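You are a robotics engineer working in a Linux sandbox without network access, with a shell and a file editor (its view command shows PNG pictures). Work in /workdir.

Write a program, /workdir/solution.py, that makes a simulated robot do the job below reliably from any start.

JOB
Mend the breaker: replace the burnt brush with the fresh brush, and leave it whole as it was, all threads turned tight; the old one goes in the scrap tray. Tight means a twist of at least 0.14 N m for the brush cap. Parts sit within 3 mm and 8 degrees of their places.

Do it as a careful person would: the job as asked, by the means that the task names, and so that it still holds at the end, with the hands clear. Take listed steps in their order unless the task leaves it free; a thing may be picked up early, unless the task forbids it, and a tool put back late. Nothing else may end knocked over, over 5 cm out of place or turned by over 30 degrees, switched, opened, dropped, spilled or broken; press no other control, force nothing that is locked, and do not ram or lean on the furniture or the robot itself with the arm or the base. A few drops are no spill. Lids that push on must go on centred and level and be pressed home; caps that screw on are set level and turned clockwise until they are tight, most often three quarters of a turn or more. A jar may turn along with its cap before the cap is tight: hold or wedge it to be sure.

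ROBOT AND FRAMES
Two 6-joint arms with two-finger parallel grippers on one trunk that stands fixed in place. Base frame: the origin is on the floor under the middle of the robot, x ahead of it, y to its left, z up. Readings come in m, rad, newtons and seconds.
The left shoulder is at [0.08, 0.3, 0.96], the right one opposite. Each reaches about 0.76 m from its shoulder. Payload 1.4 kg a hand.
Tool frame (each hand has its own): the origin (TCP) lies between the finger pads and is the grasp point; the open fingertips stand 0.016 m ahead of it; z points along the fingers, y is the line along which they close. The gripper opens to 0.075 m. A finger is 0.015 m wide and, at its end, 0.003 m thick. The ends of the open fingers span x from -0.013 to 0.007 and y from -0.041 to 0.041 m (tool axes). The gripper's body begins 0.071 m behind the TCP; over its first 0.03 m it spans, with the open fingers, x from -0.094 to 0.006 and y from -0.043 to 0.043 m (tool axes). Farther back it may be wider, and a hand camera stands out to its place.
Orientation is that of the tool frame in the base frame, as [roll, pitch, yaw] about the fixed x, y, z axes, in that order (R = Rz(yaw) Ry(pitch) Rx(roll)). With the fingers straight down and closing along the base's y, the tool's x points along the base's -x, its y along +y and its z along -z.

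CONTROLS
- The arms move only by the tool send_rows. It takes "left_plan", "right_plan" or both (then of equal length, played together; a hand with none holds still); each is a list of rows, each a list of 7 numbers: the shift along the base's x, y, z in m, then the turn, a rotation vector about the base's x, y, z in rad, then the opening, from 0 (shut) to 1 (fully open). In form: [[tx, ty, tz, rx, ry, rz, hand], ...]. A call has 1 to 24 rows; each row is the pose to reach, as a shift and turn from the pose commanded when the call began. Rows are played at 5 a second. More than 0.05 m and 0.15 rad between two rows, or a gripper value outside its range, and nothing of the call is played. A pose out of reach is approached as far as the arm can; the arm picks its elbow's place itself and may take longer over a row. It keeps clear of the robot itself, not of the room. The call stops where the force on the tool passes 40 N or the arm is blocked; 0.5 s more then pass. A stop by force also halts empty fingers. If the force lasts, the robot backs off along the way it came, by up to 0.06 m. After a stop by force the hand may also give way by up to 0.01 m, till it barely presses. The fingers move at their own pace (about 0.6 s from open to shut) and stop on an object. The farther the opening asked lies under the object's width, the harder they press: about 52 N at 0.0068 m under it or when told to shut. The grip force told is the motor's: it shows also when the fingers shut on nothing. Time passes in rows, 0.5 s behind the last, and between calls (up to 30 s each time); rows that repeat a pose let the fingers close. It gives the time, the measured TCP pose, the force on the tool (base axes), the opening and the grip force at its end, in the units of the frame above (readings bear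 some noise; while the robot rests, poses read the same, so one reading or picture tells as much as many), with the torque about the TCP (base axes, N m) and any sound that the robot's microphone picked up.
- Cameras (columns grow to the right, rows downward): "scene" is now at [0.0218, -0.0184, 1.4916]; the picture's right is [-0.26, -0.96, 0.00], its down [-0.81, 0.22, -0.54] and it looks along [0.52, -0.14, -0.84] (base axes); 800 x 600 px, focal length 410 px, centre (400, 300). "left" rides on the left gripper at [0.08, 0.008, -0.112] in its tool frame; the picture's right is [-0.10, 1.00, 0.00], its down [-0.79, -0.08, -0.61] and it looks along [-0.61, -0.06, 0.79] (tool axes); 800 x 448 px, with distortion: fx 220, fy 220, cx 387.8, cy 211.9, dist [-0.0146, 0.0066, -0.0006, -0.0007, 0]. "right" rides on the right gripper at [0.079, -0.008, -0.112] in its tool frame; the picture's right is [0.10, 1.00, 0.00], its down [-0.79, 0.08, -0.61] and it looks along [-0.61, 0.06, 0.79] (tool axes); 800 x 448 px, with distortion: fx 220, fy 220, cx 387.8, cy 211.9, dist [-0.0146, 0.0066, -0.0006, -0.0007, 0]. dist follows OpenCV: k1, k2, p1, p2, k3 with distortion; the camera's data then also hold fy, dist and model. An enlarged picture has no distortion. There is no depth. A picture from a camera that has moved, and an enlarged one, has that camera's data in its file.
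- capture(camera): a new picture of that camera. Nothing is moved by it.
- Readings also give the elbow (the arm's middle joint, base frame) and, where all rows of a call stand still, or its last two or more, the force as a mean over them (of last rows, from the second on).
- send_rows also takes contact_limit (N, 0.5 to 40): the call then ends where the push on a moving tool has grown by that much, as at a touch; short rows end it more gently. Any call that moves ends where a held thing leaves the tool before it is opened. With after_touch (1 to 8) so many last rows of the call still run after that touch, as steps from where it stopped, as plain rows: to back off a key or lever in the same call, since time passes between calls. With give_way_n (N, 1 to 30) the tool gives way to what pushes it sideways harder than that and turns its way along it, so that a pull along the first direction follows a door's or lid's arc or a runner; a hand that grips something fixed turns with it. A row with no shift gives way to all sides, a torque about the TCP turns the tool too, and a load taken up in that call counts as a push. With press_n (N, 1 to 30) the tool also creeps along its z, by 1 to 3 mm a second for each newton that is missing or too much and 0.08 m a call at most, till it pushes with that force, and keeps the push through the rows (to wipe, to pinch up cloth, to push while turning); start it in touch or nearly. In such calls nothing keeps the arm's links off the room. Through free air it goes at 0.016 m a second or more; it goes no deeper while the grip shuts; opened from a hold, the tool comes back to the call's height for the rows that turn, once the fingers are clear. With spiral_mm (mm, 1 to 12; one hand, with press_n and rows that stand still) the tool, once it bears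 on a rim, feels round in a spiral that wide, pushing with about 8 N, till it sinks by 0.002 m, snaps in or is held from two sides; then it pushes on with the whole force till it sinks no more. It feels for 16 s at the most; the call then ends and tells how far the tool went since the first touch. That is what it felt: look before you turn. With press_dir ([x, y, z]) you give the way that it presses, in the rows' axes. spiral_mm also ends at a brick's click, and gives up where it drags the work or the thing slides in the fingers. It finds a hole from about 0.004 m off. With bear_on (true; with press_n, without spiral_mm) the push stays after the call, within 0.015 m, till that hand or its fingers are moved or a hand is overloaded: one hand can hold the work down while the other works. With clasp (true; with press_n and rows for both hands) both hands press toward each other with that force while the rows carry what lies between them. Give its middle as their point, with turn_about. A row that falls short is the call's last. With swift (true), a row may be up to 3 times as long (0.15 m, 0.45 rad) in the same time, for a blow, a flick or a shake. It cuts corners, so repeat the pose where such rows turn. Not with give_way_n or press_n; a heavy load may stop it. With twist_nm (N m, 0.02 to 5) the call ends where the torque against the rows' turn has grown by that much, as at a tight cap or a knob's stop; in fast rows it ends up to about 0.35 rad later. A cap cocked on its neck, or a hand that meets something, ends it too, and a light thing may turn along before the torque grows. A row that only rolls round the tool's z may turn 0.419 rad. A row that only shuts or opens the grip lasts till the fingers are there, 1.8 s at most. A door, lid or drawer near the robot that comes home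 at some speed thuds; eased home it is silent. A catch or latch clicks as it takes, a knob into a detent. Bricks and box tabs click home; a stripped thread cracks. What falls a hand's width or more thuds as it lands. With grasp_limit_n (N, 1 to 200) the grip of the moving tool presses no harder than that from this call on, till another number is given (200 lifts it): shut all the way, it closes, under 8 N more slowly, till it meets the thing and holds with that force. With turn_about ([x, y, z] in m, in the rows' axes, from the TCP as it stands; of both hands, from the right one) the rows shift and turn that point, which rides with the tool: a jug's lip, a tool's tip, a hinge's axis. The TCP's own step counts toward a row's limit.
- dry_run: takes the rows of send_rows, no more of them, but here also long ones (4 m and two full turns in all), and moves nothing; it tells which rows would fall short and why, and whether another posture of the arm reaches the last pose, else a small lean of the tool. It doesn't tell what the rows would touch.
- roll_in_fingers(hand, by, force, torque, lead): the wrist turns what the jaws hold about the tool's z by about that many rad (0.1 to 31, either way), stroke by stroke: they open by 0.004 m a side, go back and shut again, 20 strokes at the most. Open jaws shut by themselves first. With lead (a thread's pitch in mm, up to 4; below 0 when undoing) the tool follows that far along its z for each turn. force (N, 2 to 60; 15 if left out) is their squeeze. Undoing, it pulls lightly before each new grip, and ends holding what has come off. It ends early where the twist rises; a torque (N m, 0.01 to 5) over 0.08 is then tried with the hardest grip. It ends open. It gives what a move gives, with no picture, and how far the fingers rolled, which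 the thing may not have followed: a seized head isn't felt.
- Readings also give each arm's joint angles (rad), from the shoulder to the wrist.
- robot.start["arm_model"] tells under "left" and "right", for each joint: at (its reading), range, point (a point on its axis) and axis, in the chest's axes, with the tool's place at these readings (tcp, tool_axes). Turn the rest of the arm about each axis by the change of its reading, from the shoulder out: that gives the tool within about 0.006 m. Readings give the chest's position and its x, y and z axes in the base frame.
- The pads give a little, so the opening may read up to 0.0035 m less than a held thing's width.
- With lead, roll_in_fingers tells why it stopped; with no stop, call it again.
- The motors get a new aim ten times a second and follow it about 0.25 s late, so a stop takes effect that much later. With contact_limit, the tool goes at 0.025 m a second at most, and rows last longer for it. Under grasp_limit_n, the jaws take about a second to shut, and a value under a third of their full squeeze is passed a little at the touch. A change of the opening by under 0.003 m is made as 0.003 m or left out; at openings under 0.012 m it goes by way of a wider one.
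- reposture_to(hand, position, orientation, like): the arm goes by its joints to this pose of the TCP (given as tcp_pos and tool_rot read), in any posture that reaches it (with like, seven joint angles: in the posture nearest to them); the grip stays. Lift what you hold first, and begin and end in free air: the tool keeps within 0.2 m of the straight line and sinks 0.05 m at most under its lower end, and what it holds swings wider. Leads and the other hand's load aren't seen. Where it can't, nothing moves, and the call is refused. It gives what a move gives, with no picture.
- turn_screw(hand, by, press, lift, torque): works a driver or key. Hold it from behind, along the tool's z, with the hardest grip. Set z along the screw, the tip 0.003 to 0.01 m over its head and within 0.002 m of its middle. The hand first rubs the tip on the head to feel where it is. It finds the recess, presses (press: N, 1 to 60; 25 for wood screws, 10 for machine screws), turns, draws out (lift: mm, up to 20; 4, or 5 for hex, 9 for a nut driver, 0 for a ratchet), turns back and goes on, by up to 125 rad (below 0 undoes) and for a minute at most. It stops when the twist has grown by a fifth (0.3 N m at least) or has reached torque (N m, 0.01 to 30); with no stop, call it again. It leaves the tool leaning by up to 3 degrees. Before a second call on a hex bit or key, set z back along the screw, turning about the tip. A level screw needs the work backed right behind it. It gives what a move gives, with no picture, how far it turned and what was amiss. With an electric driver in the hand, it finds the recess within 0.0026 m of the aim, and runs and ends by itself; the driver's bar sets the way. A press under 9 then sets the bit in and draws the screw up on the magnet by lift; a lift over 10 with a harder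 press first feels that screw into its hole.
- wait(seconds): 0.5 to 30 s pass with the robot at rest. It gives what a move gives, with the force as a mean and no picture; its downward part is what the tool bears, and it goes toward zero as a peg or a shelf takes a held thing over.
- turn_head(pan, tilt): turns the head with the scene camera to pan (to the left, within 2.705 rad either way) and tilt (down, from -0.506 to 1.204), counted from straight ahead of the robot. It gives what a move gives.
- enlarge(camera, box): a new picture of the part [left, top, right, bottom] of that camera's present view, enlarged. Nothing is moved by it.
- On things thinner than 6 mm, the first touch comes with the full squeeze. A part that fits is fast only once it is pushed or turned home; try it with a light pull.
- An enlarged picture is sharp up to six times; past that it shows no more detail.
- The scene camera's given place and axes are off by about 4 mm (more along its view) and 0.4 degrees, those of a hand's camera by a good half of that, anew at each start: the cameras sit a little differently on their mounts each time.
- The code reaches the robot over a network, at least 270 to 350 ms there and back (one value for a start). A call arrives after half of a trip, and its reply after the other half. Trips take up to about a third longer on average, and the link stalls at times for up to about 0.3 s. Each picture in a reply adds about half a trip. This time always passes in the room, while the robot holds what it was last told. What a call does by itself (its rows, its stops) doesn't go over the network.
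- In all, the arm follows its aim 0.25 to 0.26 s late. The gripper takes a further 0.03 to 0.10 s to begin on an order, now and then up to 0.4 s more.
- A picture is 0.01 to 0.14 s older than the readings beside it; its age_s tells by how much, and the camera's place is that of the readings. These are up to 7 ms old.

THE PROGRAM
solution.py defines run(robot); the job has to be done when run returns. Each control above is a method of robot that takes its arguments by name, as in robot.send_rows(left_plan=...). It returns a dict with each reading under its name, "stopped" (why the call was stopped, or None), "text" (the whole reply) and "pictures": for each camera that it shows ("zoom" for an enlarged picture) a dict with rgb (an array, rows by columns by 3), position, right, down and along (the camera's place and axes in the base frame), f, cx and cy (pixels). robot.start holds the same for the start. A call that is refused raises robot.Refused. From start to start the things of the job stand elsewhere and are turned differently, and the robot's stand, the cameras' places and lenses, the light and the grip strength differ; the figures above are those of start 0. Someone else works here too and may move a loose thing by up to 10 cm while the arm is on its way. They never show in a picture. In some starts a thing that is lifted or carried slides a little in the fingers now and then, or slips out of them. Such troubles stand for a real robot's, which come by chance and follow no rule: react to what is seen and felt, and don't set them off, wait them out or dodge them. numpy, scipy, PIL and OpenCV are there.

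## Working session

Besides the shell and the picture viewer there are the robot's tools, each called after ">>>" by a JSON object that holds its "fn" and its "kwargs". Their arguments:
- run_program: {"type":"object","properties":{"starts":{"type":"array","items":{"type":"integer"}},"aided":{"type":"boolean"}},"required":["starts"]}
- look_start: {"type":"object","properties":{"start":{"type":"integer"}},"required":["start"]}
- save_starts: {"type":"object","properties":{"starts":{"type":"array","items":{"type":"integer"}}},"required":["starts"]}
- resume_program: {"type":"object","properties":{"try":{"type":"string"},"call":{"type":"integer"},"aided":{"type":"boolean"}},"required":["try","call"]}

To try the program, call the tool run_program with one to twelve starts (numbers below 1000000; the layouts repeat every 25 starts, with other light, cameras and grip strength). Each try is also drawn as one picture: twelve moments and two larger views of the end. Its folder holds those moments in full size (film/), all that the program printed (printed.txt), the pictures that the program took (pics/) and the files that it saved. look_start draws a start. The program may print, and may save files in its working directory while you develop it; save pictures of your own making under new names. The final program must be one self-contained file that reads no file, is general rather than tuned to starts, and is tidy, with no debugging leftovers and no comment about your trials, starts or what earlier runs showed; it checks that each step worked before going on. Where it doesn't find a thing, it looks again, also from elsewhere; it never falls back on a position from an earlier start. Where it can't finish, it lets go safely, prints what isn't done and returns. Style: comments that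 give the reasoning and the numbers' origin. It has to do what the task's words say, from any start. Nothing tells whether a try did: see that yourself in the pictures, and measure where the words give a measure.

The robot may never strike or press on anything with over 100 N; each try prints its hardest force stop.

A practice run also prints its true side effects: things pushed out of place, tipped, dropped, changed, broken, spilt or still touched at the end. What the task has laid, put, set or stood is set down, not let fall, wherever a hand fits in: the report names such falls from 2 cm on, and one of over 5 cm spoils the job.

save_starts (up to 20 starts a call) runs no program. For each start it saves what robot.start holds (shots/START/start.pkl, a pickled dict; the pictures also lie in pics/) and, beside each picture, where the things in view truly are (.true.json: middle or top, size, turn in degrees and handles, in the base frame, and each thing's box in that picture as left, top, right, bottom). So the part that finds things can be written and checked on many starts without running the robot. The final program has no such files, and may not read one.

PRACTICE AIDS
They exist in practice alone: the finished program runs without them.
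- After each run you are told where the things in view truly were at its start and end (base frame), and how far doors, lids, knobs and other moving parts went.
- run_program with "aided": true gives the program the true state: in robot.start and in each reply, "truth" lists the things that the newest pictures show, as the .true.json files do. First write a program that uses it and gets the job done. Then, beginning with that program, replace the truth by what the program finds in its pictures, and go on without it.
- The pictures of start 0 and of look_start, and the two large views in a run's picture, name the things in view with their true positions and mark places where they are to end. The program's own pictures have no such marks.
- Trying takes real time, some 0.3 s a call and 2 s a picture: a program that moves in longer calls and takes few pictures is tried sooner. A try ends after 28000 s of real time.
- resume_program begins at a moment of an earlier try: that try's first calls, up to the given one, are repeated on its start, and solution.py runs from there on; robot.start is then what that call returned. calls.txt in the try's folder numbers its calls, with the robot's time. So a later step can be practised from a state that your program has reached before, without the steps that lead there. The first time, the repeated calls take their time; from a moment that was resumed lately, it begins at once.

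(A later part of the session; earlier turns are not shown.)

```bash
cd /workdir && cat src/a*.py src/b*.py src/c*.py
```

```text
from collections import namedtuple
from contextlib import suppress
from itertools import islice, product, takewhile

import cv2
import numpy as np
from scipy.ndimage import binary_closing, binary_opening, gaussian_filter1d, label, map_coordinates
from scipy.spatial.transform import Rotation

MM = 0.001
DEG = np.pi / 180
UP = np.array([0.0, 0.0, 1.0])


class Trouble(Exception):
    """A step did not work out; the text says what was seen or felt."""


# ---------------------------------------------------------------- poses (4 x 4 matrices)

def pose(p=(0, 0, 0), R=None):
    T = np.eye(4)
    T[:3, 3] = p
    if R is not None:
        T[:3, :3] = R
    return T


def rot(v):
    return cv2.Rodrigues(np.array(v, float))[0]


def rotvec(R):
    return Rotation.from_matrix(R).as_rotvec()


def from_axes(axes):
    """The true rotation nearest to three rounded axes."""
    return Rotation.from_matrix(np.array(axes, float).T).as_matrix()


def inv(T):
    return pose(-T[:3, :3].T @ T[:3, 3], T[:3, :3].T)


def apply(T, P):
    return np.asarray(P, float) @ T[:3, :3].T + T[:3, 3]


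def nudged(T, x):
    """T shifted by x[:3] and turned about its own origin by x[3:], both in the outer axes."""
    return pose(T[:3, 3] + x[:3], rot(x[3:6]) @ T[:3, :3])


def gap(T, goal):
    """The nudge that takes T to goal."""
    return np.r_[goal[:3, 3] - T[:3, 3], rotvec(goal[:3, :3] @ T[:3, :3].T)]


def raised(T, dz):
    return pose(UP * dz) @ T


def spun(T, centre, n):
    """T in n even turns about the plumb line through centre."""
    return [upright(centre, 2 * np.pi * k / n) @ pose(-centre) @ T for k in range(n)]


def line(T, goal, step):
    """Evenly spaced poses after T up to goal; a turn counts as in a row's limits."""
    d = gap(T, goal)
    n = int(np.ceil(max(stride(d) / step, 1e-9)))
    return [nudged(T, d * (i + 1) / n) for i in range(n)]


def stride(d):
    return max(norm(d[:3]), norm(d[3:]) * 0.3)


def eased(length, step):
    """Shares of a way, one a row, that start and end softly: an abrupt stop leaves the arm ringing."""
    n = int(np.ceil(max(1.5 * length / step, np.sqrt(length / 0.003), 1e-9)))
    t = np.arange(1, n + 1) / n
    return t * t * (3 - 2 * t)


def upright(p, yaw=0.0):
    return pose(p, rot(UP * yaw))


def yaw_of(T):
    return np.arctan2(T[1, 0], T[0, 0])


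def tilt_of(T):
    return np.arccos(np.clip(T[2, 2], -1, 1))


def norm(v):
    return float(np.linalg.norm(v))


def wrap(a, period=2 * np.pi):
    return (a + period / 2) % period - period / 2


def tool_axes(heading, lean):
    """Fingers down, then leaning by `lean` toward `heading`; the jaws close level."""
    return rot(UP * heading) @ rot([0, -lean, 0]) @ np.diag([-1.0, 1.0, -1.0])


def spread(x, y, z, rx, ry, rz):
    """How far a pose may be off (one sigma), given in mm and degrees."""
    return np.array([x * MM, y * MM, z * MM, rx * DEG, ry * DEG, rz * DEG])


# ---------------------------------------------------------------- fitting outlines to pictures

# A part's outline is sought as a step in a mix of log(R, G, B): brightness and colour cast
# only add constants to these, so the steps keep their size under any light.
RED, TEAL, WOOD, BRASS = (1, -1, 0), (-1, 0, 1), (1, 0, -1), (0.6, 0.4, -1)
DARK, BRIGHT, WHITE, GREY = (-0.3, -0.4, -0.3), (0.3, 0.4, 0.3), (1, 0, 0), (0.8, -1.6, 0.8)
GLARE = (0.15, 0.2, 0.15)
# Each cue has three mixes, of which the strongest counts: glossy parts change with the view,
# and pale ones lose their colour in a strong light.
CUES = {
    'red': [RED, RED, GLARE], 'teal': [TEAL] * 3, 'wood': [WOOD, WOOD, GLARE], 'brass': [BRASS, BRASS, GLARE],
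    'white': [WHITE] * 3, 'dark': [DARK] * 3,
    'steel': [BRIGHT, GREY, GREY], 'black': [DARK, GREY, GREY], 'glossy': [DARK, BRIGHT, GREY],
}


def box(x, y, z):
    return np.array([(a, b, c) for a in x for b in y for c in z], float)


def lathe(profile, n=48):
    """Corners of a round solid about z, from its (radius, height) pairs."""
    a = np.arange(n) * 2 * np.pi / n
    return np.vstack([np.c_[r * np.cos(a), r * np.sin(a), np.full(n, z)] for r, z in profile])


def placed(T, parts):
    """A shape is a list of convex parts (corners, cue), the nearest first; cue None only hides."""
    return [(apply(T, V), cue) for V, cue in parts]


def hiding(parts):
    return [(V, None) for V, _ in parts]


class View:
    """An undistorted picture and the pose at which its camera was read."""

    def __init__(self, pic):
        rgb = np.asarray(pic['rgb'])
        self.f, self.c = float(pic['f']), np.array([pic['cx'], pic['cy']], float)
        if pic.get('dist') is not None and np.any(pic['dist']):
            K = np.array([[self.f, 0, self.c[0] - 0.5], [0, self.f, self.c[1] - 0.5], [0, 0, 1]])
            rgb = cv2.undistort(rgb, K, np.array(pic['dist'], float))
        self.rgb = rgb.astype(np.float32)
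        self.log = np.log(cv2.GaussianBlur(self.rgb, (0, 0), 0.8) + 12)
        self.read = pose(pic['position'], from_axes([pic['right'], pic['down'], pic['along']]))
        self.size = np.array(rgb.shape[1::-1])

    def project(self, P):
        """Pixels of points given in the camera's own frame."""
        return self.f * P[..., :2] / np.maximum(P[..., 2:], 0.01) + self.c

    def window(self, point, times):
        """The box to enlarge round a point that is given in the camera's own frame."""
        half = self.size / (2 * times)
        middle = np.clip(self.project(point), half, self.size - half)
        return [int(v) for v in np.r_[middle - half, middle + half]]


def sample(img, uv):
    """Bilinear look-up; pixel centres lie at half numbers."""
    flat = (uv.reshape(-1, 2) - 0.5).T[::-1]
    out = [map_coordinates(img[..., k], flat, order=1, mode='nearest') for k in range(3)]
    return np.stack(out, -1).reshape(uv.shape[:-1] + (3,))


class Outline:
    """Points along the visible outline of parts (in the camera's frame), tied to their corners."""

    def __init__(self, view, parts, step=6.0, margin=4):
        self.view = view
        hidden = np.zeros(view.size[::-1], np.uint8)
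        rows, first = [np.zeros((0, 15))], 0
        for k, (V, cue) in enumerate(parts):
            far = V[V[:, 2].argmax()]
            if far[2] > 0.02:
                if V[:, 2].min() < 0.015:       # a part that reaches behind the camera only hides
                    V, cue = far + (V - far) / np.maximum((far[2] - V[:, 2:]) / (far[2] - 0.015), 1), None
                uv = view.project(V)
                hull = cv2.convexHull(uv.astype(np.float32), returnPoints=False).ravel()
                if cue and len(hull) > 2:
                    rows.append(self._walk(uv, V[:, 2], hull, first, k, cue, step, hidden))
                corners = np.clip(uv[hull] - 0.5, -30000, 30000).round().astype(np.int32)
                cv2.fillConvexPoly(hidden, corners, 1)
                cv2.polylines(hidden, [corners], True, 1, 2 * margin)
            first += len(V)
        rows = np.vstack(rows)
        self.a, self.b, self.part = rows[:, :3].T.astype(int)
        self.t, self.normal, self.cue = rows[:, 3:4], rows[:, 4:6], rows[:, 6:].reshape(-1, 3, 3)
        # How far off a right edge may be found: half a pixel, and 0.2 mm for the shapes' faults.
        self.blur = np.hypot(0.5, view.f * 0.2 * MM / np.vstack([V for V, _ in parts])[self.a, 2])

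    def _walk(self, uv, depth, hull, first, k, cue, step, hidden):
        nxt = np.roll(hull, -1)
        d = uv[nxt] - uv[hull]
        length = np.hypot(*d.T) + 1e-9
        ends = np.cumsum(length)
        s = np.arange(step / 2, min(ends[-1], 20000), step)
        i = np.searchsorted(ends, s)
        t = 1 - (ends[i] - s) / length[i]
        p = uv[hull[i]] + d[i] * t[:, None]
        n = d[i][:, ::-1] * [1, -1] / length[i, None]
        n *= np.sign(((p - uv[hull].mean(0)) * n).sum(1))[:, None]
        ok = ((p > 5) & (p < self.view.size - 5)).all(1)
        ok[ok] = hidden[p[ok, 1].astype(int), p[ok, 0].astype(int)] == 0
        t = t * depth[hull[i]] / (t * depth[hull[i]] + (1 - t) * depth[nxt[i]])     # undoes the perspective
        return np.c_[hull[i] + first, nxt[i] + first, np.full(len(s), k), t, n,
                     np.tile(np.ravel(CUES[cue]), (len(s), 1))][ok]

    def pixels(self, parts):
        V = np.vstack([V for V, _ in parts])
        return self.view.project(V[self.a] * (1 - self.t) + V[self.b] * self.t)

    def seek(self, uv, reach):
        """For each point the way along its normal to the best edge within reach, and its contrast."""
        s = np.arange(-reach - 5, reach + 5.01, 0.5)
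        line = uv[:, None] + s[:, None] * self.normal[:, None]
        along = self.normal[:, None, ::-1] * [1.5, -1.5]
        rgb = sum(sample(self.view.rgb, line + k * along) for k in (-1, 0, 1)) / 3
        log = np.log(gaussian_filter1d(rgb, 1.0, axis=1) + 12)
        drop = -6 * gaussian_filter1d(log, 2.4, axis=1, order=1)
        drop = np.einsum('nsc,nkc->nsk', drop, self.cue).max(2)
        peak = (drop >= np.roll(drop, 1, 1)) & (drop >= np.roll(drop, -1, 1)) & (abs(s) <= reach)
        score = np.tanh(drop / 0.25) * peak * np.exp(-0.5 * (s / (1.2 * reach)) ** 2)
        j = np.clip(score.argmax(1), 10, len(s) - 11)
        rows = np.arange(len(uv))[:, None]
        # The log shifts an edge toward its dark side, so the fine place is taken from the plain
        # colours: the steepest point of the change from the inner to the outer colour.
        near = rgb[rows, j[:, None] + np.arange(-10, 11)]
        change = near[:, 14:17].mean(1) - near[:, 4:7].mean(1)
        slope = gaussian_filter1d((near * change[:, None]).sum(2), 1.6, axis=1, order=1)
        m = 7 + slope[:, 7:14].argmax(1)
        lo, mid, hi = slope[rows, m[:, None] + [-1, 0, 1]].T
        fine = m - 10 + np.clip(0.5 * (lo - hi) / np.minimum(lo - 2 * mid + hi, -1e-6), -1, 1)
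        return s[j] + 0.5 * fine, (drop * (score > 0))[rows[:, 0], j]


class Fit:
    """Moves the numbers x of model(x), a list of parts for each view, till the outlines match.

    spread is how far x may lie from zero (one sigma). share is the part of the outline that
    found its edge, spread_left what doubt remains.
    """

    def __init__(self, views, model, spread, start=None):
        self.views, self.model, self.spread = views, model, np.asarray(spread, float)
        self.x = np.zeros(len(self.spread)) if start is None else np.array(start, float)
        self.share, self.count, self.spread_left = 0.0, 0, self.spread

    def _linear(self, step):
        parts = self.model(self.x)
        lines = [Outline(v, p, step) for v, p in zip(self.views, parts)]
        uv = [o.pixels(p) for o, p in zip(lines, parts)]
        moved = [self.model(self.x + 1e-3 * e) for e in np.diag(self.spread)]
        J = [np.stack([o.pixels(m[k]) - uv[k] for m in moved], -1) / (1e-3 * self.spread)
             for k, o in enumerate(lines)]
        return lines, uv, J

    def search(self, widths=(32, 22, 15, 10, 7, 5), tries=700, seed=0):
        """Coarse stage: an ever narrower random search for the best inside-outside contrast."""
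        rng = np.random.default_rng(seed)
        cov = np.diag(self.spread ** 2)
        for width in widths:
            lines, uv, J = self._linear(14.0)
            if sum(map(len, uv)) < 8:
                break
            soft = [cv2.GaussianBlur(v.log, (0, 0), width / 3) for v in self.views]
            dx = np.zeros(len(self.x))
            for _ in range(2):
                trial = dx + rng.standard_normal((tries, len(dx))) @ np.linalg.cholesky(cov).T
                score = -0.4 * (((self.x + trial) / self.spread) ** 2).sum(1)
                for o, p, j, img in zip(lines, uv, J, soft):
                    at = p + np.einsum('nij,tj->tni', j, trial)
                    ends = [np.clip(at + k * 0.6 * width * o.normal, 0, o.view.size - 1).astype(int)
                            for k in (-1, 1)]
                    inner, outer = [img[e[..., 1], e[..., 0]] for e in ends]
                    contrast = np.einsum('tnc,nkc->tnk', inner - outer, o.cue).max(2)
                    score += np.tanh(contrast / 0.3).sum(1)
                best = trial[np.argsort(-score)[:tries // 12]]
                dx = best.mean(0)
                cov = 0.3 * cov + np.atleast_2d(np.cov(best.T))
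            self.x = self.x + dx
        return self

    def refine(self, reaches=(10, 7, 5, 3, 3)):
        """Fine stage: least squares on the found edges, with outliers weighed down."""
        prior = np.diag(self.spread ** -2.0)
        for reach in reaches:
            lines, uv, J = self._linear(5.0)
            if sum(map(len, uv)) < 8:
                self.share, self.count = 0.0, 0
                break
            found = [o.seek(p, reach) if len(p) else (np.zeros(0),) * 2 for o, p in zip(lines, uv)]
            way, contrast = [np.concatenate(c) for c in zip(*found)]
            A = np.vstack([np.einsum('ni,nij->nj', o.normal, j) for o, j in zip(lines, J)])
            trust = np.clip(contrast / 0.12 - 0.3, 0, 1)
            blur = np.concatenate([o.blur for o in lines])
            dx = np.zeros(len(self.x))
            for scale in np.geomspace(reach, reach / 5, 6):
                # Neighbouring points err together: about eight count as one.
                w = trust / (1 + ((way - A @ dx) / np.maximum(scale, 1.2 * blur)) ** 2) ** 2 / (8 * blur ** 2)
                H = (A.T * w) @ A + prior
                dx = np.linalg.solve(H, (A.T * w) @ way - prior @ self.x)
            self.x = self.x + dx
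            self.lines, self.left = lines, way - A @ dx
            self.good = (abs(self.left) < 2.4 * blur) & (trust > 0.3)
            self.share, self.count = float(self.good.mean()), int(self.good.sum())
            self.cov = np.linalg.inv(H)
            self.spread_left = np.sqrt(np.diag(self.cov))
        return self


# ---------------------------------------------------------------- the things' shapes

# All sizes are in metres and were measured by fitting these outlines to close-up pictures.
# The motor's frame lies on the table under the brush holder, x along the motor away from its
# shaft. Every loose part has its frame in the middle of its foot.
TABLE = 0.74


def lying(profile):
    """A round solid about the motor's axis, from its (radius, x) pairs."""
    return lathe(profile) @ np.array([[0, 0, -1.0], [0, 1, 0], [1, 0, 0]]) + [0, 0, 0.058]


def brick(length, width, low, high):
    return box([-length / 2, length / 2], [-width / 2, width / 2], [low, high])


def rounded(length, width, radius, heights):
    ring = lathe([(radius, z) for z in heights], 24) @ rot(UP * 7.5 * DEG)
    return ring + np.sign(ring) * [length / 2 - radius, width / 2 - radius, 0]


def above(shape, z):
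    """What shows of a shape that is sunk that deep in something."""
    return [(np.maximum(V, [-1, -1, z]), cue) for V, cue in shape if V[:, 2].max() > z]


def facing(shape, eye):
    """Parts that are stacked along z, in the order in which they hide each other from the point eye."""
    return sorted(shape, key=lambda part: abs(np.clip(eye[2], part[0][:, 2].min(), part[0][:, 2].max()) - eye[2]))


MOTOR = [
    (brick(0.018, 0.011, 0.122, 0.122), 'dark'),                                # slot
    (lathe([(0.013, 0.1115), (0.013, 0.121), (0.012, 0.122)]), 'brass'),        # holder
    (lathe([(0.0206, 0.111), (0.0275, 0.106), (0.0275, 0.093)]), None),         # boss
    (box([-0.1152, -0.0548], [-0.0152, 0.0152], [0.1049]), 'white'),            # label
    (box([-0.031, -0.007], [-0.054, 0.054], [0.01, 0.047]), None),              # chocks
    (box([-0.122, -0.097], [-0.054, 0.054], [0.01, 0.047]), None),
    (lying([(0.046, -0.137), (0.046, -0.128)]), None),                          # seams
    (lying([(0.046, -0.044), (0.046, -0.03)]), None),
    (lying([(0.046, -0.13), (0.046, -0.04)]), 'teal'),                          # housing
    (lying([(0.044, -0.034), (0.044, 0.0256), (0.04, 0.038), (0.03, 0.044)]), 'teal'),
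    (lying([(0.049, -0.1446), (0.049, -0.1369)]), 'white'),                     # flange
    (box([-0.1393, 0.0437], [-0.062, 0.062], [0, 0.0096]), 'wood'),             # cradle
]
BLOCK = [(brick(0.052, 0.0442, 0, 0.0134), 'wood')]
# The tray's walls mirror the mat, so only its rim is sought.
TRAY = [(rounded(0.1085, 0.088, 0.009, [0.028]), 'steel'), (rounded(0.1085, 0.088, 0.009, [0, 0.028]), None)]
# The last part of these two is the bore, which shows when they have fallen over.
COVER = [(lathe([(0.0258, 0), (0.0251, 0.0372), (0.0225, 0.04)]), 'red'), (lathe([(0.0225, -1e-4)]), 'glossy')]
CAP = [(lathe([(0.0155, 0.03)]), 'glossy'), (lathe([(0.017, 0), (0.017, 0.027)]), 'black'),
       (lathe([(0.0142, -1e-4)]), 'dark')]


def brush(head_cue, carbon):
    return [(brick(0.0164, 0.0096, 0.0437, 0.0437), 'glossy'),
            (brick(0.0164, 0.0096, 0.0317, 0.0437), head_cue),
            (lathe([(0.0035, carbon), (0.0035, 0.0317)], 8), None),             # spring
            (brick(0.017, 0.01, 0, carbon), 'black')]


# Heights over the table at which the parts' feet sit, and the holder's mouth.
COVER_SEAT, CAP_SEAT, BRUSH_SEAT, MOUTH = 0.106, 0.111, 0.092, 0.122
BLOCK_SEAT, TRAY_FLOOR = 0.003, 0.004


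JAWS = 0.075
PADS = 0.009        # the fingers pinch this far ahead of the TCP, 7 mm behind their tips
# Sections of a finger in the tool frame, measured from its pad: tip, knee and root.
FINGER = [box([0.0065, -0.006], [0, 0.0029], [0.016]), box([0.0063, -0.033], [0, 0.0076], [-0.0103]),
          box([0.006, -0.073], [0, 0.0285], [-0.06])]
PALM = box([-0.094, 0.006], [-0.065, 0.065], [-0.11, -0.06])
HAND_CAMERA = box([0.055, 0.11], [-0.03, 0.03], [-0.135, -0.09])
WRIST = box([-0.04, 0.04], [-0.04, 0.04], [-0.22, -0.14])


def both_fingers(corners, width):
    return [(corners + [0, width / 2, 0]) * [1, side, 1] for side in (1, -1)]


def hand_shape(width):
    tip, knee, root = FINGER
    return [(V, None) for V in both_fingers(np.r_[tip, knee], width)
            + both_fingers(np.r_[knee, root], width) + [PALM]]


def finger_edges(width):
    """The outer edges of the fingers' front faces; the inner edges shine, so they are hidden."""
    tip, knee, root = [V[:2] for V in FINGER]
    inner = np.array([tip[0] - UP * 1.5 * MM, root[0], root[0] + [0, MM, 0]])
    seam = np.array([knee[0], knee[1] - [0, MM, 0], knee[0] - UP * MM])
    parts = [(inner, None), (seam, None), (np.r_[tip, knee], 'black'), (np.r_[knee, root], 'black')]
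    return [(V, cue) for corners, cue in parts for V in both_fingers(corners, width)]


def hand_points(width):
    """Points all over the hand, for keeping it clear of things."""
    tip, knee, root = FINGER
    finger = np.vstack([a + (b - a) * t for a, b in ((tip, knee), (knee, root)) for t in (0, 0.33, 0.67)])
    solids = [box(*np.linspace(V.min(0), V.max(0), n).T) for V, n in ((PALM, 5), (HAND_CAMERA, 3), (WRIST, 3))]
    return np.vstack(both_fingers(finger, width) + solids)


class Thing:
    """A shape, its colour from afar and where it is believed to be; lost, if that is in doubt."""
    WAYS = np.array([np.divide(v, norm(v)) for v in product((-1, 0, 1), repeat=3) if any(v)])

    def __init__(self, name, shape, colour=None, T=pose([5, 0, 0])):
        self.name, self.shape, self.colour, self.T, self.lost = name, shape, colour, T, True
        self.extents = np.array([(V @ self.WAYS.T).max(0) for V, _ in shape])
        V = np.vstack([V for V, _ in shape])
        self.corners, self.height = box(*np.c_[V.min(0), V.max(0)]), V[:, 2].max()

    def require(self):
        if self.lost:
            raise Trouble(f'the {self.name} is not in view')

    def point(self, height=0.0):
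        return apply(self.T, UP * height)

    def top(self):
        return apply(self.T, self.corners)[:, 2].max()

    def distance(self, P):
        """How near the points P come to it, at the least; each part is wrapped in 26 planes."""
        along = apply(inv(self.T), np.atleast_2d(P)) @ self.WAYS.T
        return max(float((along[:, None] - self.extents).max(2).min()), 0.0)


class Part(Thing):
    """A thing to handle: how high it sits on the motor and is pinched, and its widths in the jaws."""

    def __init__(self, name, shape, colour, seat, grip, widths):
        super().__init__(name, shape, colour)
        self.seat, self.grip, self.widths, self.is_round = seat, grip, widths, len(widths) == 1
        # A brush gives the pads little to hold, so it gets the full squeeze.
        self.squeeze = 40 if self.is_round else 200
        self.gape = min(JAWS, widths[0] + 0.02)

    def fills(self, opening):
        return any(abs(opening - width) < 3.5 * MM for width in self.widths)

    def attitudes(self):
        """The ways in which it can come to rest: standing, lying or on its head."""
        eighths = [rot(UP * 45 * DEG * k) for k in range(8)]
        on_side = rot([np.pi / 2, 0, 0])
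        if self.is_round:
            return [rot(UP * yaw_of(self.T)), on_side @ on_side] + [R @ on_side for R in eighths]
        return eighths[:4] + [R @ on_side @ face for R in eighths for face in eighths[:3:2]]

    def resting(self, point, R):
        """Its pose when it is turned by R and rests on the point, with its middle over it."""
        lowest = min((V @ R[2]).min() for V, _ in self.shape)
        return pose([*(point - R[:, 2] * self.height / 2)[:2], point[2] - lowest], R)


def stands(T):
    return tilt_of(T) < 20 * DEG
```

```bash
cd /workdir && cat src/d*.py src/e*.py
```

```text
# ---------------------------------------------------------------- the arms

LONGEST_ROW = 0.043     # a row may take 0.05 m and 0.15 rad
# Friction lets each joint trail its aim by this much, and it takes about PRESLIDE of travel to
# build that lag up; both were measured by reversing small moves in free air.
LAG = np.array([0.27, 0.58, 0.56, 0.45, 0.42, 0.40]) * DEG
PRESLIDE = 0.2 * DEG
GEAR_PLAY = 0.15 * DEG


class Chain:
    """An arm's joints as the robot itself reckons them."""

    def __init__(self, start, side):
        model = start['arm_model'][side]
        real = [i for i, (low, high) in enumerate(model['range']) if high > low]
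        chest = pose(start['chest position'], from_axes(start['chest axes']))
        self.home = np.array(model['at'])[real]
        self.low, self.high = np.array(model['range'])[real].T
        self.points = apply(chest, model['point'])[real]
        axes = np.array(model['axis'])[real] @ chest[:3, :3].T
        self.axes = axes / np.linalg.norm(axes, axis=1, keepdims=True)
        self.tool = chest @ pose(model['tcp'], from_axes(model['tool_axes']))

    def forward(self, q):
        """The tool's pose, its Jacobian and a point on each joint."""
        T, axes, points = np.eye(4), np.zeros((6, 3)), np.zeros((6, 3))
        for i, (axis, point) in enumerate(zip(self.axes, self.points)):
            axes[i], points[i] = T[:3, :3] @ axis, apply(T, point)
            R = rot(axis * (q[i] - self.home[i]))
            T = T @ pose(point - R @ point, R)
        T = T @ self.tool
        return T, np.c_[np.cross(axes, T[:3, 3] - points), axes].T, points

    def solve(self, goal, q):
        """Joint angles for goal, sought from q, and by how much they miss it."""
        weight = np.array([1, 1, 1, 0.2, 0.2, 0.2])
        for _ in range(30):
            T, J, _ = self.forward(q)
            miss, J = gap(T, goal) * weight, J * weight[:, None]
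            if norm(miss) < 1e-5:
                break
            dq = np.linalg.solve(J.T @ J + 2e-5 * np.eye(6), J.T @ miss)
            q = np.clip(q + dq * min(1, 0.4 / max(abs(dq).max(), 1e-9)), self.low, self.high)
        return q, norm(miss)


class Errors:
    """A Kalman filter on why the tool is not where it is read.

    Its state has six numbers each for the joints' zeros, their sag under the arm's weight, their
    gear play, the arm's base, and a rest that fades as the arm moves on.
    """
    REST = spread(0.8, 0.8, 0.8, 0.17, 0.17, 0.12)

    def __init__(self, chain):
        self.chain, self.play = chain, np.zeros(6)
        self.x = np.zeros(30)
        self.x[12] = -0.8 * GEAR_PLAY       # no weight holds the base joint to one side of its play
        self.P = np.diag(np.r_[np.array([1, 1.5, 1.5, 4, 2, 3]) * DEG, [1 * DEG] * 6, [0.06 * DEG] * 6,
                               spread(25, 15, 10, 0.7, 0.7, 1), self.REST] ** 2)
        # However large the joints' errors, the fingertips lie within a centimetre or so.
        F = self.effect(chain.home)[:3]
        self.P -= self.P @ F.T @ np.linalg.solve(F @ self.P @ F.T + np.eye(3) * 0.011 ** 2, F @ self.P)

    def effect(self, q):
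        """The matrix from the state to the nudge from the read to the true tool."""
        T, J, points = self.chain.forward(q)
        # Rough link masses in kg: only the way the load changes with posture matters.
        links = [(1, 1.2, (points[1] + points[2]) / 2), (2, 1.0, (points[2] + points[3]) / 2),
                 (3, 0.4, points[4]), (5, 0.8, (points[5] + T[:3, 3]) / 2)]
        load = sum((np.arange(6) <= last) * mass * ((c - points)[:, 0] * J[4] - (c - points)[:, 1] * J[3])
                   for last, mass, c in links)
        base = np.eye(6)
        base[:3, 3:] = np.cross(np.eye(3), T[:3, 3] - points[0]).T
        return np.c_[J, J * load, J * self.play, base, np.eye(6)]

    def moved(self, dq):
        self.play = np.clip(self.play + dq / GEAR_PLAY, -1, 1)
        keep = np.r_[np.ones(24), [np.exp(-norm(dq) / 0.5 - min(norm(dq), 0.02))] * 6]
        self.x *= keep
        self.P *= np.outer(keep, keep)
        self.P[24:, 24:] += np.diag(self.REST ** 2 * (1 - keep[24:] ** 2))

    def belief(self, q):
        """The nudge and its covariance, with a little room for the outlines' own faults."""
        F = self.effect(q)
        return F @ self.x, F @ self.P @ F.T + np.diag(spread(0.2, 0.2, 0.2, 0.06, 0.06, 0.06) ** 2)

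    def learn(self, q, mean, cov):
        """Takes over what a picture has made of belief(q)."""
        before, doubt = self.belief(q)
        gain = np.linalg.solve(doubt, self.effect(q) @ self.P).T
        self.x += gain @ (mean - before)
        self.P -= gain @ (doubt - cov) @ gain.T
        self.P = (self.P + self.P.T) / 2


class Arm:
    """Moves a hand by its true pose, and keeps track of the thing in it."""

    def __init__(self, robot, side):
        self.robot, self.side = robot, side
        self.chain = Chain(robot.start, side)
        self.errors = Errors(self.chain)
        self.q, self.lag = self.chain.home, np.zeros(6)
        self.held, self.hold, self.snapped = None, np.eye(4), False
        self.take(robot.start)
        self.opening, self.sign = self.width, 1 if side == 'left' else -1
        self.lens = View(robot.start['pictures'][side])
        self.given_mount = self.mount = inv(self.read) @ self.lens.read
        self.knows_itself = False

    def take(self, reply):
        def get(name):
            return np.array(reply[f'{self.side}_{name}'], float)

        self.force, self.torque = get('wrist_force'), get('wrist_torque')
        self.width = float(get('gripper_width'))
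        self.snapped = self.snapped or 'snap' in reply['text']
        self.stands_at(pose(get('tcp_pos'), Rotation.from_euler('xyz', get('tool_rot')).as_matrix()))

    def stands_at(self, read):
        q = self.chain.solve(read, self.q)[0]
        self.errors.moved(q - self.q)
        self.read, self.q, self.lag = read, q, self.lag + self.q - q
        self.update()

    def update(self):
        self.T = nudged(self.read, self.errors.effect(self.q) @ self.errors.x)
        if self.held:
            self.held.T = self.T @ self.hold

    @property
    def eye(self):
        return self.T @ self.mount

    def joints_for(self, goal, q):
        """Joint readings that put the true tool at goal, and by how much they miss it."""
        for _ in range(2):
            q, miss = self.chain.solve(nudged(goal, -self.errors.effect(q) @ self.errors.x), q)
        return q, miss

    def ease(self, q):
        """How far a posture is from the arm's limits.

        Ease 1 leaves 15 degrees at each joint and the elbow bent by 55: straighter, it moves
        half a degree and more for each millimetre, and fine work gets hard.
        """
        room = np.minimum(q - self.chain.low, self.chain.high - q).min()
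        J = self.chain.forward(q)[1] * [[1], [1], [1], [0.2], [0.2], [0.2]]
        return min(room / (15 * DEG), np.linalg.svd(J)[1][-1] / 0.045)

    def reaches(self, goal, ease=0.6):
        q, miss = self.joints_for(goal, self.chain.home)
        return miss < 1e-4 and self.ease(q) > ease

    def send(self, rows, **options):
        rows = [[float(v) for v in row] + [float(np.clip(self.opening / JAWS, 0, 1))] for row in rows]
        reply = self.robot.send_rows(**{f'{self.side}_plan': rows}, **options)
        self.take(reply)
        if self.held and not self.held.fills(self.width):
            part, self.held, self.lag = self.held, None, np.zeros(6)
            part.lost = True
            raise Trouble(f'the {part.name} has slipped out of the fingers')
        return reply['stopped']

    def play(self, path, free=True, **options):
        """Plays joint angles, one set a row, leading each joint by its lag. Returns why it stopped."""
        last, lead = self.q, np.clip(self.lag, -LAG, LAG)
        aims = [self.chain.forward(self.q + self.lag)[0]]
        for q in path:
            lead += (LAG * np.sign(q - last) - lead) * (1 - np.exp(-abs(q - last) / PRESLIDE))
            aims += line(aims[-1], self.chain.forward(q + lead)[0], LONGEST_ROW)
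            last = q
        for k in range(0, len(aims) - 1, 24):
            rows = [gap(aims[k], aim) for aim in aims[k:k + 25]]
            stopped = self.send(rows[1:], **options)
            if stopped:
                # The robot takes its aim back along the rows, to where the tool has got.
                way = np.linspace(rows[:-1], rows[1:], 10).reshape(-1, 6)
                along = (way - gap(aims[k], self.read)) @ (rows[-1] * [1, 1, 1, 0.003, 0.003, 0.003])
                aim = nudged(aims[k], way[abs(along).argmin()])
                self.lag = (self.chain.solve(aim, self.q)[0] - self.q) * ('measured' not in stopped)
                return stopped
        self.lag = last + lead - self.q
        if free:
            self.lag = (self.lag + lead) / 2    # what is left over is made up by the next move
        return None

    def follow(self, goals, **options):
        """Plays true tool poses, one a row."""
        path = [self.q]
        for goal in goals:
            q, miss = self.joints_for(goal, path[-1])
            if miss > 2 * MM:
                raise Trouble(f'the {self.side} arm is at the end of its reach')
            path.append(q)
        return self.play(path[1:], **options)

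    def move(self, goal, step=0.03):
        """A straight move through free air."""
        d = gap(self.T, goal)
        self.unhindered(self.follow([nudged(self.T, d * t) for t in eased(stride(d), step)]))

    def arc(self, q, to):
        """The true tool poses of a move that turns all joints evenly."""
        path = np.linspace(q, to, 2 + int(abs(to - q).max() / (2.5 * DEG)))
        return [nudged(self.chain.forward(q)[0], self.errors.effect(q) @ self.errors.x) for q in path]

    def swing(self, to):
        """Turns all joints evenly; unlike a straight line, this stays within reach."""
        poses = self.arc(self.q, to)
        length = max(stride(gap(a, b)) for a, b in zip(poses, poses[1:])) * (len(poses) - 1)
        self.unhindered(self.play([self.q + (to - self.q) * t for t in eased(length, 0.03)]))

    def unhindered(self, stopped):
        if stopped:
            raise Trouble(f'the {self.side} arm {stopped}')

    def settle(self, goal, within=1.0 * MM):
        """Creeps up on goal; each step lands about a millimetre off, so it may take several."""
        self.move(goal)
        for _ in range(7):
            d = gap(self.T, goal)
            if norm(d[:3]) < within and norm(d[3:]) < 0.6 * DEG * within / MM:
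                break
            self.move(goal)

    def jaws(self, opening, force=None):
        """Opens or shuts the fingers where they stand."""
        self.opening = opening
        options = {} if force is None else {'grasp_limit_n': force}
        for _ in range(4):
            before = self.width
            if self.send([np.zeros(6)], **options):
                self.lag = np.zeros(6)
            if abs(self.width - opening) < 1.5 * MM or abs(self.width - before) < 0.5 * MM:
                break

    def picture(self, at=None, times=2.0):
        """The hand camera's view, enlarged round the point at, once the arm has come to rest."""
        for _ in range(4):
            if at is None:
                picture = self.robot.capture(camera=self.side)['pictures'][self.side]
            else:
                corners = self.lens.window(apply(inv(self.eye), at), times)
                picture = self.robot.enlarge(camera=self.side, box=corners)['pictures']['zoom']
            view, before = View(picture), self.read
            self.stands_at(view.read @ inv(self.given_mount))
            if stride(gap(before, self.read)) < 1.5 * MM:
                break
        return view

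    def find_fingers(self):
        """Finds how the camera really sits on the hand; two openings give the fingers' distance."""
        views, edges = [], []
        for opening in (0.02, JAWS):
            self.jaws(opening)
            views.append(self.picture(apply(self.T, UP * -0.005), 3.6))
            edges.append(finger_edges(self.width))
        fit = Fit(views, lambda x: [placed(inv(pose(x) @ self.given_mount), e) for e in edges], [2.5 * MM] * 3)
        if fit.search((20, 14, 10, 7, 5, 4)).refine((6, 4, 3, 3)).share < 0.7:
            return False
        self.mount = pose(fit.x) @ self.given_mount
        return True


# ---------------------------------------------------------------- looking with a hand's camera

def nearest_first(things, motor, camera):
    """Sorts things so that each comes before those that it can hide."""
    def depth(thing):
        eye, middle = apply(inv(motor.T), [camera[:3, 3], thing.point()])[:, :2]
        edge = np.clip(middle, motor.corners[0, :2], motor.corners[-1, :2])
        behind_motor = (eye - edge) @ (middle - edge) < 0
        return 1 if thing is motor else 2 * behind_motor, norm(middle - eye) - 2 * thing.top()

    return sorted(things, key=depth)


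class Sight:
    """One picture, fitted with the tool's pose and the poses of the loose things.

    loose maps things to their spread; a held thing's is in tool axes, about the pads.
    The motor is the landmark; all other things only hide what lies behind them.
    """

    def __init__(self, arm, view, bench, loose, shaken=0.0):
        self.arm, self.motor, self.loose = arm, bench.motor, loose
        self.mean, cov = arm.errors.belief(arm.q)
        self.root = np.linalg.cholesky(cov + np.diag(Errors.REST * shaken) ** 2)
        self.hand = Thing('hand', hand_shape(arm.width), T=arm.T)
        others = nearest_first([t for t in bench.things if t is not arm.held], self.motor, arm.eye)
        # A dark part has no outline against the dark slot, so the slot is blanked out behind it.
        held = [Thing('slot', MOTOR[:1], T=self.motor.T), arm.held] if arm.held else []
        self.order = held + [self.hand] + others
        shapes = [bench.showing(t, t.T, arm.eye) for t in self.order]
        self.shapes = [s if t is self.motor or t in loose else hiding(s) for t, s in zip(self.order, shapes)]
        self.owner = np.repeat(np.arange(len(shapes)), [len(s) for s in shapes])
        self.fit = Fit([view], self.model, np.ones(6 + 6 * len(loose)))

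    def poses(self, u):
        arm = self.arm
        tool = nudged(arm.read, self.mean + self.root @ u[:6])
        found = {self.hand: tool, arm.held: tool @ arm.hold}
        for (thing, sigma), x in zip(self.loose.items(), u[6:].reshape(-1, 6)):
            if thing is arm.held:
                found[thing] = tool @ nudged(pose(UP * PADS), sigma * x) @ pose(UP * -PADS) @ arm.hold
            else:
                found[thing] = nudged(thing.T, sigma * x)
        return found

    def model(self, u):
        found = self.poses(u)
        back = inv(found[self.hand] @ self.arm.mount)
        return [sum((placed(back @ found.get(t, t.T), s) for t, s in zip(self.order, self.shapes)), [])]

    def tally(self, thing):
        """How many points of a thing's outline are in view, and the share that found an edge."""
        if not self.fit.count:
            return 0, 0.0
        good = self.fit.good[self.owner[self.fit.lines[0].part] == self.order.index(thing)]
        return len(good), float(good.mean()) if len(good) else 0.0

    def quality(self):
        """The poorest share among the outlines: about 0.9 for a right fit, under 0.5 for a wrong one.

        From low beside it the motor shows little but its dark side, so then it counts for less.
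        """
        count, share = self.tally(self.motor)
        shares = [share if count >= 10 else 0.0 for count, share in map(self.tally, self.loose)]
        aside = self.loose and norm((self.arm.T[:3, 3] - self.motor.point())[:2]) > 0.05
        return min(shares + [share + 0.25 + 20 / (count + 1) if aside else share * (count > 40)])

    def accept(self):
        arm, u = self.arm, self.fit.x
        found = self.poses(u)
        arm.errors.learn(arm.q, self.mean + self.root @ u[:6],
                         self.root @ self.fit.cov[:6, :6] @ self.root.T)
        for thing in self.loose:
            thing.T = found[thing]
        if arm.held:
            arm.hold = inv(found[self.hand]) @ found[arm.held]
        arm.update()
```

```bash
cd /workdir && cat src/f*.py
```

```text
# ---------------------------------------------------------------- the table as a whole

HEAD_FAULT = spread(4, 4, 5, 0.4, 0.4, 0.4)     # as the robot's description gives it


class Overview:
    """A camera's picture laid flat on the table, with its colours taken against the mat's.

    fault is the nudge from the camera's given pose to its true one.
    """
    CELL, CORNER, CELLS = 0.0025, np.array([0.15, -0.5]), (240, 440)

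    def __init__(self, robot, camera, fault):
        self.robot, self.camera, self.fault = robot, camera, fault
        self.view = View(robot.capture(camera=camera)['pictures'][camera])
        self.xy = self.CORNER + self.CELL * np.moveaxis(np.indices(self.CELLS), 0, -1)
        self.mat = np.zeros(2)
        tint = self.tint(0.0)[:120]
        green = (tint[..., 0] < -0.06) & (tint[..., 0] > -0.27) & (tint[..., 1] < -0.05)
        if green.sum() < 500:
            raise Trouble('the green mat is not in view')
        self.mat = np.median(tint[green], axis=0)
        mat = np.pad(cv2.medianBlur(self.mask('mat', 0.0).astype(np.uint8), 5), 1)
        self.bare = cv2.distanceTransform(mat, cv2.DIST_L2, 5)[1:-1, 1:-1] * self.CELL

    @property
    def eye(self):
        return nudged(self.view.read, self.fault)

    def flat(self, height):
        """The log colours of what stands that high over each cell; nan outside the picture."""
        uv = self.view.project(apply(inv(self.eye), np.dstack([self.xy, np.full(self.CELLS, TABLE + height)])))
        return np.where(((uv > 0) & (uv < self.view.size)).all(2)[..., None], sample(self.view.log, uv), np.nan)

    def tint(self, height):
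        """log(R/G) and log(B/G), less the mat's."""
        log = self.flat(height)
        return log[..., [0, 2]] - log[..., [1]] - self.mat

    def mask(self, colour, height):
        """Against the mat grey reads (0.15, 0.12), teal (-0.2, 0.13), wood (0.33, -0.14), red over 0.3."""
        r, b = np.moveaxis(self.tint(height), -1, 0)
        return {'mat': (abs(r) < 0.09) & (abs(b) < 0.075),
                'teal': (r < -0.07) & (b > 0.05),
                'wood': (r > 0.1) & (b < 0.02) & (r - b > 0.16),
                'grey': (r > 0.06) & (r < 0.26) & (b > 0.055) & (b < 0.3),
                'red': (r > 0.14) & (b > -0.02) & (b < 0.3)}[colour]

    def changes(self, before, height, area):
        """The middles of the spots, of about that area, that differ from an earlier overview.

        Shadows keep the colour, so only a great change in brightness counts.
        """
        mask = ((abs(self.tint(height) - before.tint(height)).max(2) > 0.09)
                | (abs(self.flat(height) - before.flat(height)).max(2) > 0.6))
        labels, count = label(binary_opening(binary_closing(mask)))
        spots = [self.xy[labels == k + 1] for k in range(count)]
        spots = [xy for xy in spots if len(xy) * self.CELL ** 2 > area / 6]
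        spots.sort(key=lambda xy: abs(np.log(len(xy) * self.CELL ** 2 / area)))
        return [np.r_[xy.mean(0), TABLE] for xy in spots[:5]]

    def patches(self, mask, length, width, most=4):
        """The best poses of a rectangle that the mask fills, with none of it round about."""
        n = int((length / 2 + 0.035) / self.CELL)
        grid = self.CELL * np.moveaxis(np.indices((2 * n + 1,) * 2) - n, 0, -1)
        yaws = np.arange(0, 180, 10) * DEG if length > width else [0.0]
        scores = []
        for yaw in yaws:
            out = (abs(grid @ rot(UP * yaw)[:2, :2]) - [length / 2, width / 2]).max(2)
            inside, ring = out <= 0, (out > 0.004) & (out < 0.016)
            scores.append(cv2.filter2D(mask.astype(np.float32), -1, inside / inside.sum() - ring / ring.sum()))
        best, which, found = np.max(scores, 0), np.argmax(scores, 0), []
        for _ in range(most):
            cell = np.unravel_index(best.argmax(), best.shape)
            if best[cell] > 0.15:
                found.append(upright([*self.xy[cell], TABLE], yaws[which[cell]]))
            best[np.linalg.norm(self.xy - self.xy[cell], axis=2) < max(width, 0.03)] = -1
        return found

    def close_up(self, point, times):
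        corners = self.view.window(apply(inv(self.view.read), point), times)
        return View(self.robot.enlarge(camera=self.camera, box=corners)['pictures']['zoom'])

    def fit(self, view, shape, T, sigma, camera_sigma=0.0, front=()):
        """The share of the outline that fits near T, the pose, and the camera's fault."""
        hiders = [part for thing in front for part in placed(thing.T, hiding(thing.shape))]

        def model(x):
            return [placed(inv(nudged(view.read, self.fault + x[6:])), hiders + placed(nudged(T, x), shape))]

        fit = Fit([view], model, np.r_[sigma, camera_sigma * np.ones(6)] + 1e-7)
        pixels_per_mm = view.f * MM / norm(T[:3, 3] - view.read[:3, 3])
        fit.search(pixels_per_mm * np.array([12, 8, 5.5, 4, 3]), tries=400).refine()
        return Match(fit.share * (fit.count > 25), nudged(T, fit.x), self.fault + fit.x[6:])


Match = namedtuple('Match', 'share T fault')


def best_of(matches):
    return max(matches, key=lambda match: match.share, default=Match(0.0, None, None))


class Bench:
    """What stands where on the table."""
    # The plate that carries the arms, as it shows in the head camera's picture.
    PLATE = Thing('robot', [(box([-0.3, 0.16], [-0.4, 0.4], [0.7, 0.865]), None)], T=np.eye(4))

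    def __init__(self, robot):
        self.robot = robot
        self.motor = Thing('motor', MOTOR, 'teal')
        self.block = Thing('block', BLOCK, 'wood')
        self.tray = Thing('scrap tray', TRAY, 'grey')
        # The grips keep the fingertips 3 mm or more over whatever the part sits in.
        self.cover = Part('cover', COVER, 'red', COVER_SEAT, 0.019, [0.0505])
        self.cap = Part('cap', CAP, 'grey', CAP_SEAT, 0.015, [0.0335])
        self.burnt = Part('burnt brush', brush('glossy', 0.009), 'grey', BRUSH_SEAT, 0.042, [0.0165, 0.0097])
        self.fresh = Part('fresh brush', brush('brass', 0.024), 'grey', BRUSH_SEAT, 0.042, [0.0165, 0.0097])
        self.things = [self.motor, self.block, self.tray, self.cover, self.cap, self.burnt, self.fresh]
        self.top = self.known = None        # the head's latest overview, and the last with nothing amiss

    def seat(self, part):
        return raised(self.motor.T, part.seat)

    @property
    def broadside(self):
        """The heading square to the motor, away from the robot: it shows the motor best."""
        return wrap(yaw_of(self.motor.T) + np.pi / 2, np.pi)

    def beyond(self, P):
        """How far points lie behind the motor's axis."""
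        return (P - self.motor.point()) @ rot(UP * self.broadside)[:, 0]

    def is_on_motor(self, part):
        return not part.lost and norm((part.point() - self.motor.point())[:2]) < 0.008

    def is_scrapped(self):
        return not self.burnt.lost and self.tray.distance(self.burnt.point(0.02)) < MM

    def showing(self, thing, T, eye):
        """The parts of a thing's shape that show when it stands at T."""
        shape = thing.shape
        if not isinstance(thing, Part):
            return shape
        if not stands(T):       # its sides then catch the light from above
            shape = [(V, 'glossy' if cue == 'black' else cue) for V, cue in shape]
        elif not thing.is_round:
            for socket, mouth in ((self.motor, MOUTH), (self.block, self.block.height)):
                sunk = TABLE + mouth - T[2, 3]
                if norm((T[:3, 3] - socket.point())[:2]) < 0.005 and sunk > 0.005:
                    shape = above(shape, sunk)
        return facing(shape, apply(inv(T), eye[:3, 3]))

    # -- finding

    def find_motor(self):
        top, shape = self.top, placed(pose(UP * COVER_SEAT), COVER[:1]) + MOTOR[2:]
        for T in top.patches(top.mask('teal', 0.065), 0.17, 0.09):
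            view = top.close_up(T[:3, 3] + UP * 0.06, 3.5)
            # The teal housing's middle lies 45 mm behind the holder, one way or the other.
            ways = [T @ upright([0, 0, 0], flip) @ pose([0.045, 0, 0]) for flip in (0, np.pi)]
            match = best_of(top.fit(view, shape, way, spread(8, 8, 0, 0, 0, 6), HEAD_FAULT) for way in ways)
            if match.share > 0.6:
                self.motor.T, self.motor.lost, top.fault, self.known = match.T, False, match.fault, top
                for part in (self.cover, self.cap, self.burnt):
                    part.T, part.lost = self.seat(part), False
                return True
        return False

    def align(self):
        """Corrects the head camera's pose by the motor, which stays where it was found."""
        top, motor = self.top, self.motor
        front = [t for t in self.things if t is not motor and t.point()[0] < motor.point()[0] + 0.02]
        match = top.fit(top.close_up(motor.point(0.06), 3.0), MOTOR[2:], motor.T, np.zeros(6), HEAD_FAULT, front)
        if match.share > 0.6:
            top.fault = match.fault
        return match.share > 0.6

    def doubt(self, thing, T, shift, turn):
        """How far a thing may be off T: a fallen part may lean on something, a cap or cover sit cocked."""
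        if not stands(T):
            return spread(shift, shift, 2, 4, 4, turn)
        if T[2, 3] > TABLE + 0.05:
            return spread(1, 1, 3, 3, 3, 2) if thing.is_round else spread(0.7, 0.7, 1, 1, 1, 2)
        return spread(shift, shift, 0, 0, 0, turn)

    def floor(self, point):
        """The point on the table, or on the block or in the tray if they stand there."""
        heights = [h for t, h in ((self.block, self.block.height), (self.tray, TRAY_FLOOR)) if t.distance(point) < MM]
        return point + UP * max(heights, default=0.0)

    def match(self, top, thing, guesses, shift, turn):
        """The best fit of a thing's outline near some poses at one place."""
        view = top.close_up(apply(guesses[0], UP * thing.height / 2), 6.0)
        believed, thing.T = thing.T, guesses[0]
        order = nearest_first(self.things, self.motor, top.eye)
        thing.T, front = believed, order[:order.index(thing)]
        return best_of(top.fit(view, self.showing(thing, T, top.eye), T, self.doubt(thing, T, shift, turn),
                               front=front) for T in guesses)

    def guesses(self, top, thing):
        """For each place at which a thing may be, a list of poses."""
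        size = np.ptp(thing.corners, axis=0)[:2].round(3)
        places = top.patches(top.mask(thing.colour, 0.6 * thing.height), *size)
        if not isinstance(thing, Part):
            # The block and the tray are so near square that either way round is tried.
            return [[T, T @ upright([0, 0, 0], np.pi / 2)] for T in places]
        # The empty slot looks much like a brush, so a part is sought there only if it was last near it.
        seats = [self.seat(thing)] * (norm((thing.point() - self.motor.point())[:2]) < 0.03)
        seats += [raised(self.block.T, BLOCK_SEAT)] * (thing is self.fresh)
        taken = [t.point(t.height / 2) for t in self.things if isinstance(t, Part) and t is not thing]
        points = []
        for point in top.changes(self.known, size[1] / 2, size[0] * thing.height) + [T[:3, 3] for T in places]:
            if all(norm((point - other)[:2]) > 0.015 for other in points + taken):
                points.append(point)
        return [[T] for T in seats] + [[thing.resting(self.floor(p), R) for R in thing.attitudes()] for p in points]

    def find(self, top, thing):
        """Finds a thing where it was, or else wherever and however it has come to rest."""
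        best = best_of([])
        if not thing.lost:
            best = self.match(top, thing, [thing.T], 4, 5)
        if best.share < 0.6:
            for guesses in self.guesses(top, thing):
                best = best_of([best, self.match(top, thing, guesses, 5, 12)])
                if best.share > 0.9:
                    break
        print('   find', top.camera, thing.name, thing.lost, round(best.share, 2), versus(thing, best.T))
        if best.share > 0.6:
            thing.T, thing.lost = best.T, False
        return best.share > 0.6

    def survey(self, wanted):
        """Looks the table over, from further head poses if need be. Returns what it did not find."""
        for k, (pan, tilt) in enumerate(((0.1, 1.1), (0.45, 1.0), (-0.3, 1.0))):
            self.robot.turn_head(pan=pan, tilt=tilt)
            self.top = Overview(self.robot, 'scene', self.top.fault if self.top else np.zeros(6))
            if self.find_motor() if self.motor.lost else self.align():
                wanted = [t for t in wanted if not (self.is_on_motor(t) or self.find(self.top, t))]
                if not wanted:
                    self.known = self.known if k else self.top
                    break
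        if self.motor.lost:
            raise Trouble('the motor is not in view')
        return wanted

    # -- room

    def room(self, P, but=()):
        """How near the points P come to anything known on the table, or to the robot."""
        return min(t.distance(P) for t in self.things + [self.PLATE] if t not in but)

    def bare(self, P):
        """How far the mat is bare round the places under the points P."""
        cells = np.round((P[:, :2] - self.top.CORNER) / self.top.CELL).astype(int)
        return self.top.bare[tuple(np.clip(cells, 0, np.array(self.top.CELLS) - 1).T)].min(initial=1.0)

    def free_spots(self, part):
        """Places to park a part at, the nearest to the holder first.

        All are on the robot's side of the motor, away from the leaflet that stands behind it.
        """
        xy = self.top.xy[::6, ::6][self.top.bare[::6, ::6] >= 0.04]
        spots = sorted(np.c_[xy, np.full(len(xy), TABLE)], key=lambda spot: norm(spot - self.motor.point()))
        return [spot for spot in spots if self.beyond(spot) < 0 and self.room(spot, [part]) > 0.055]
```

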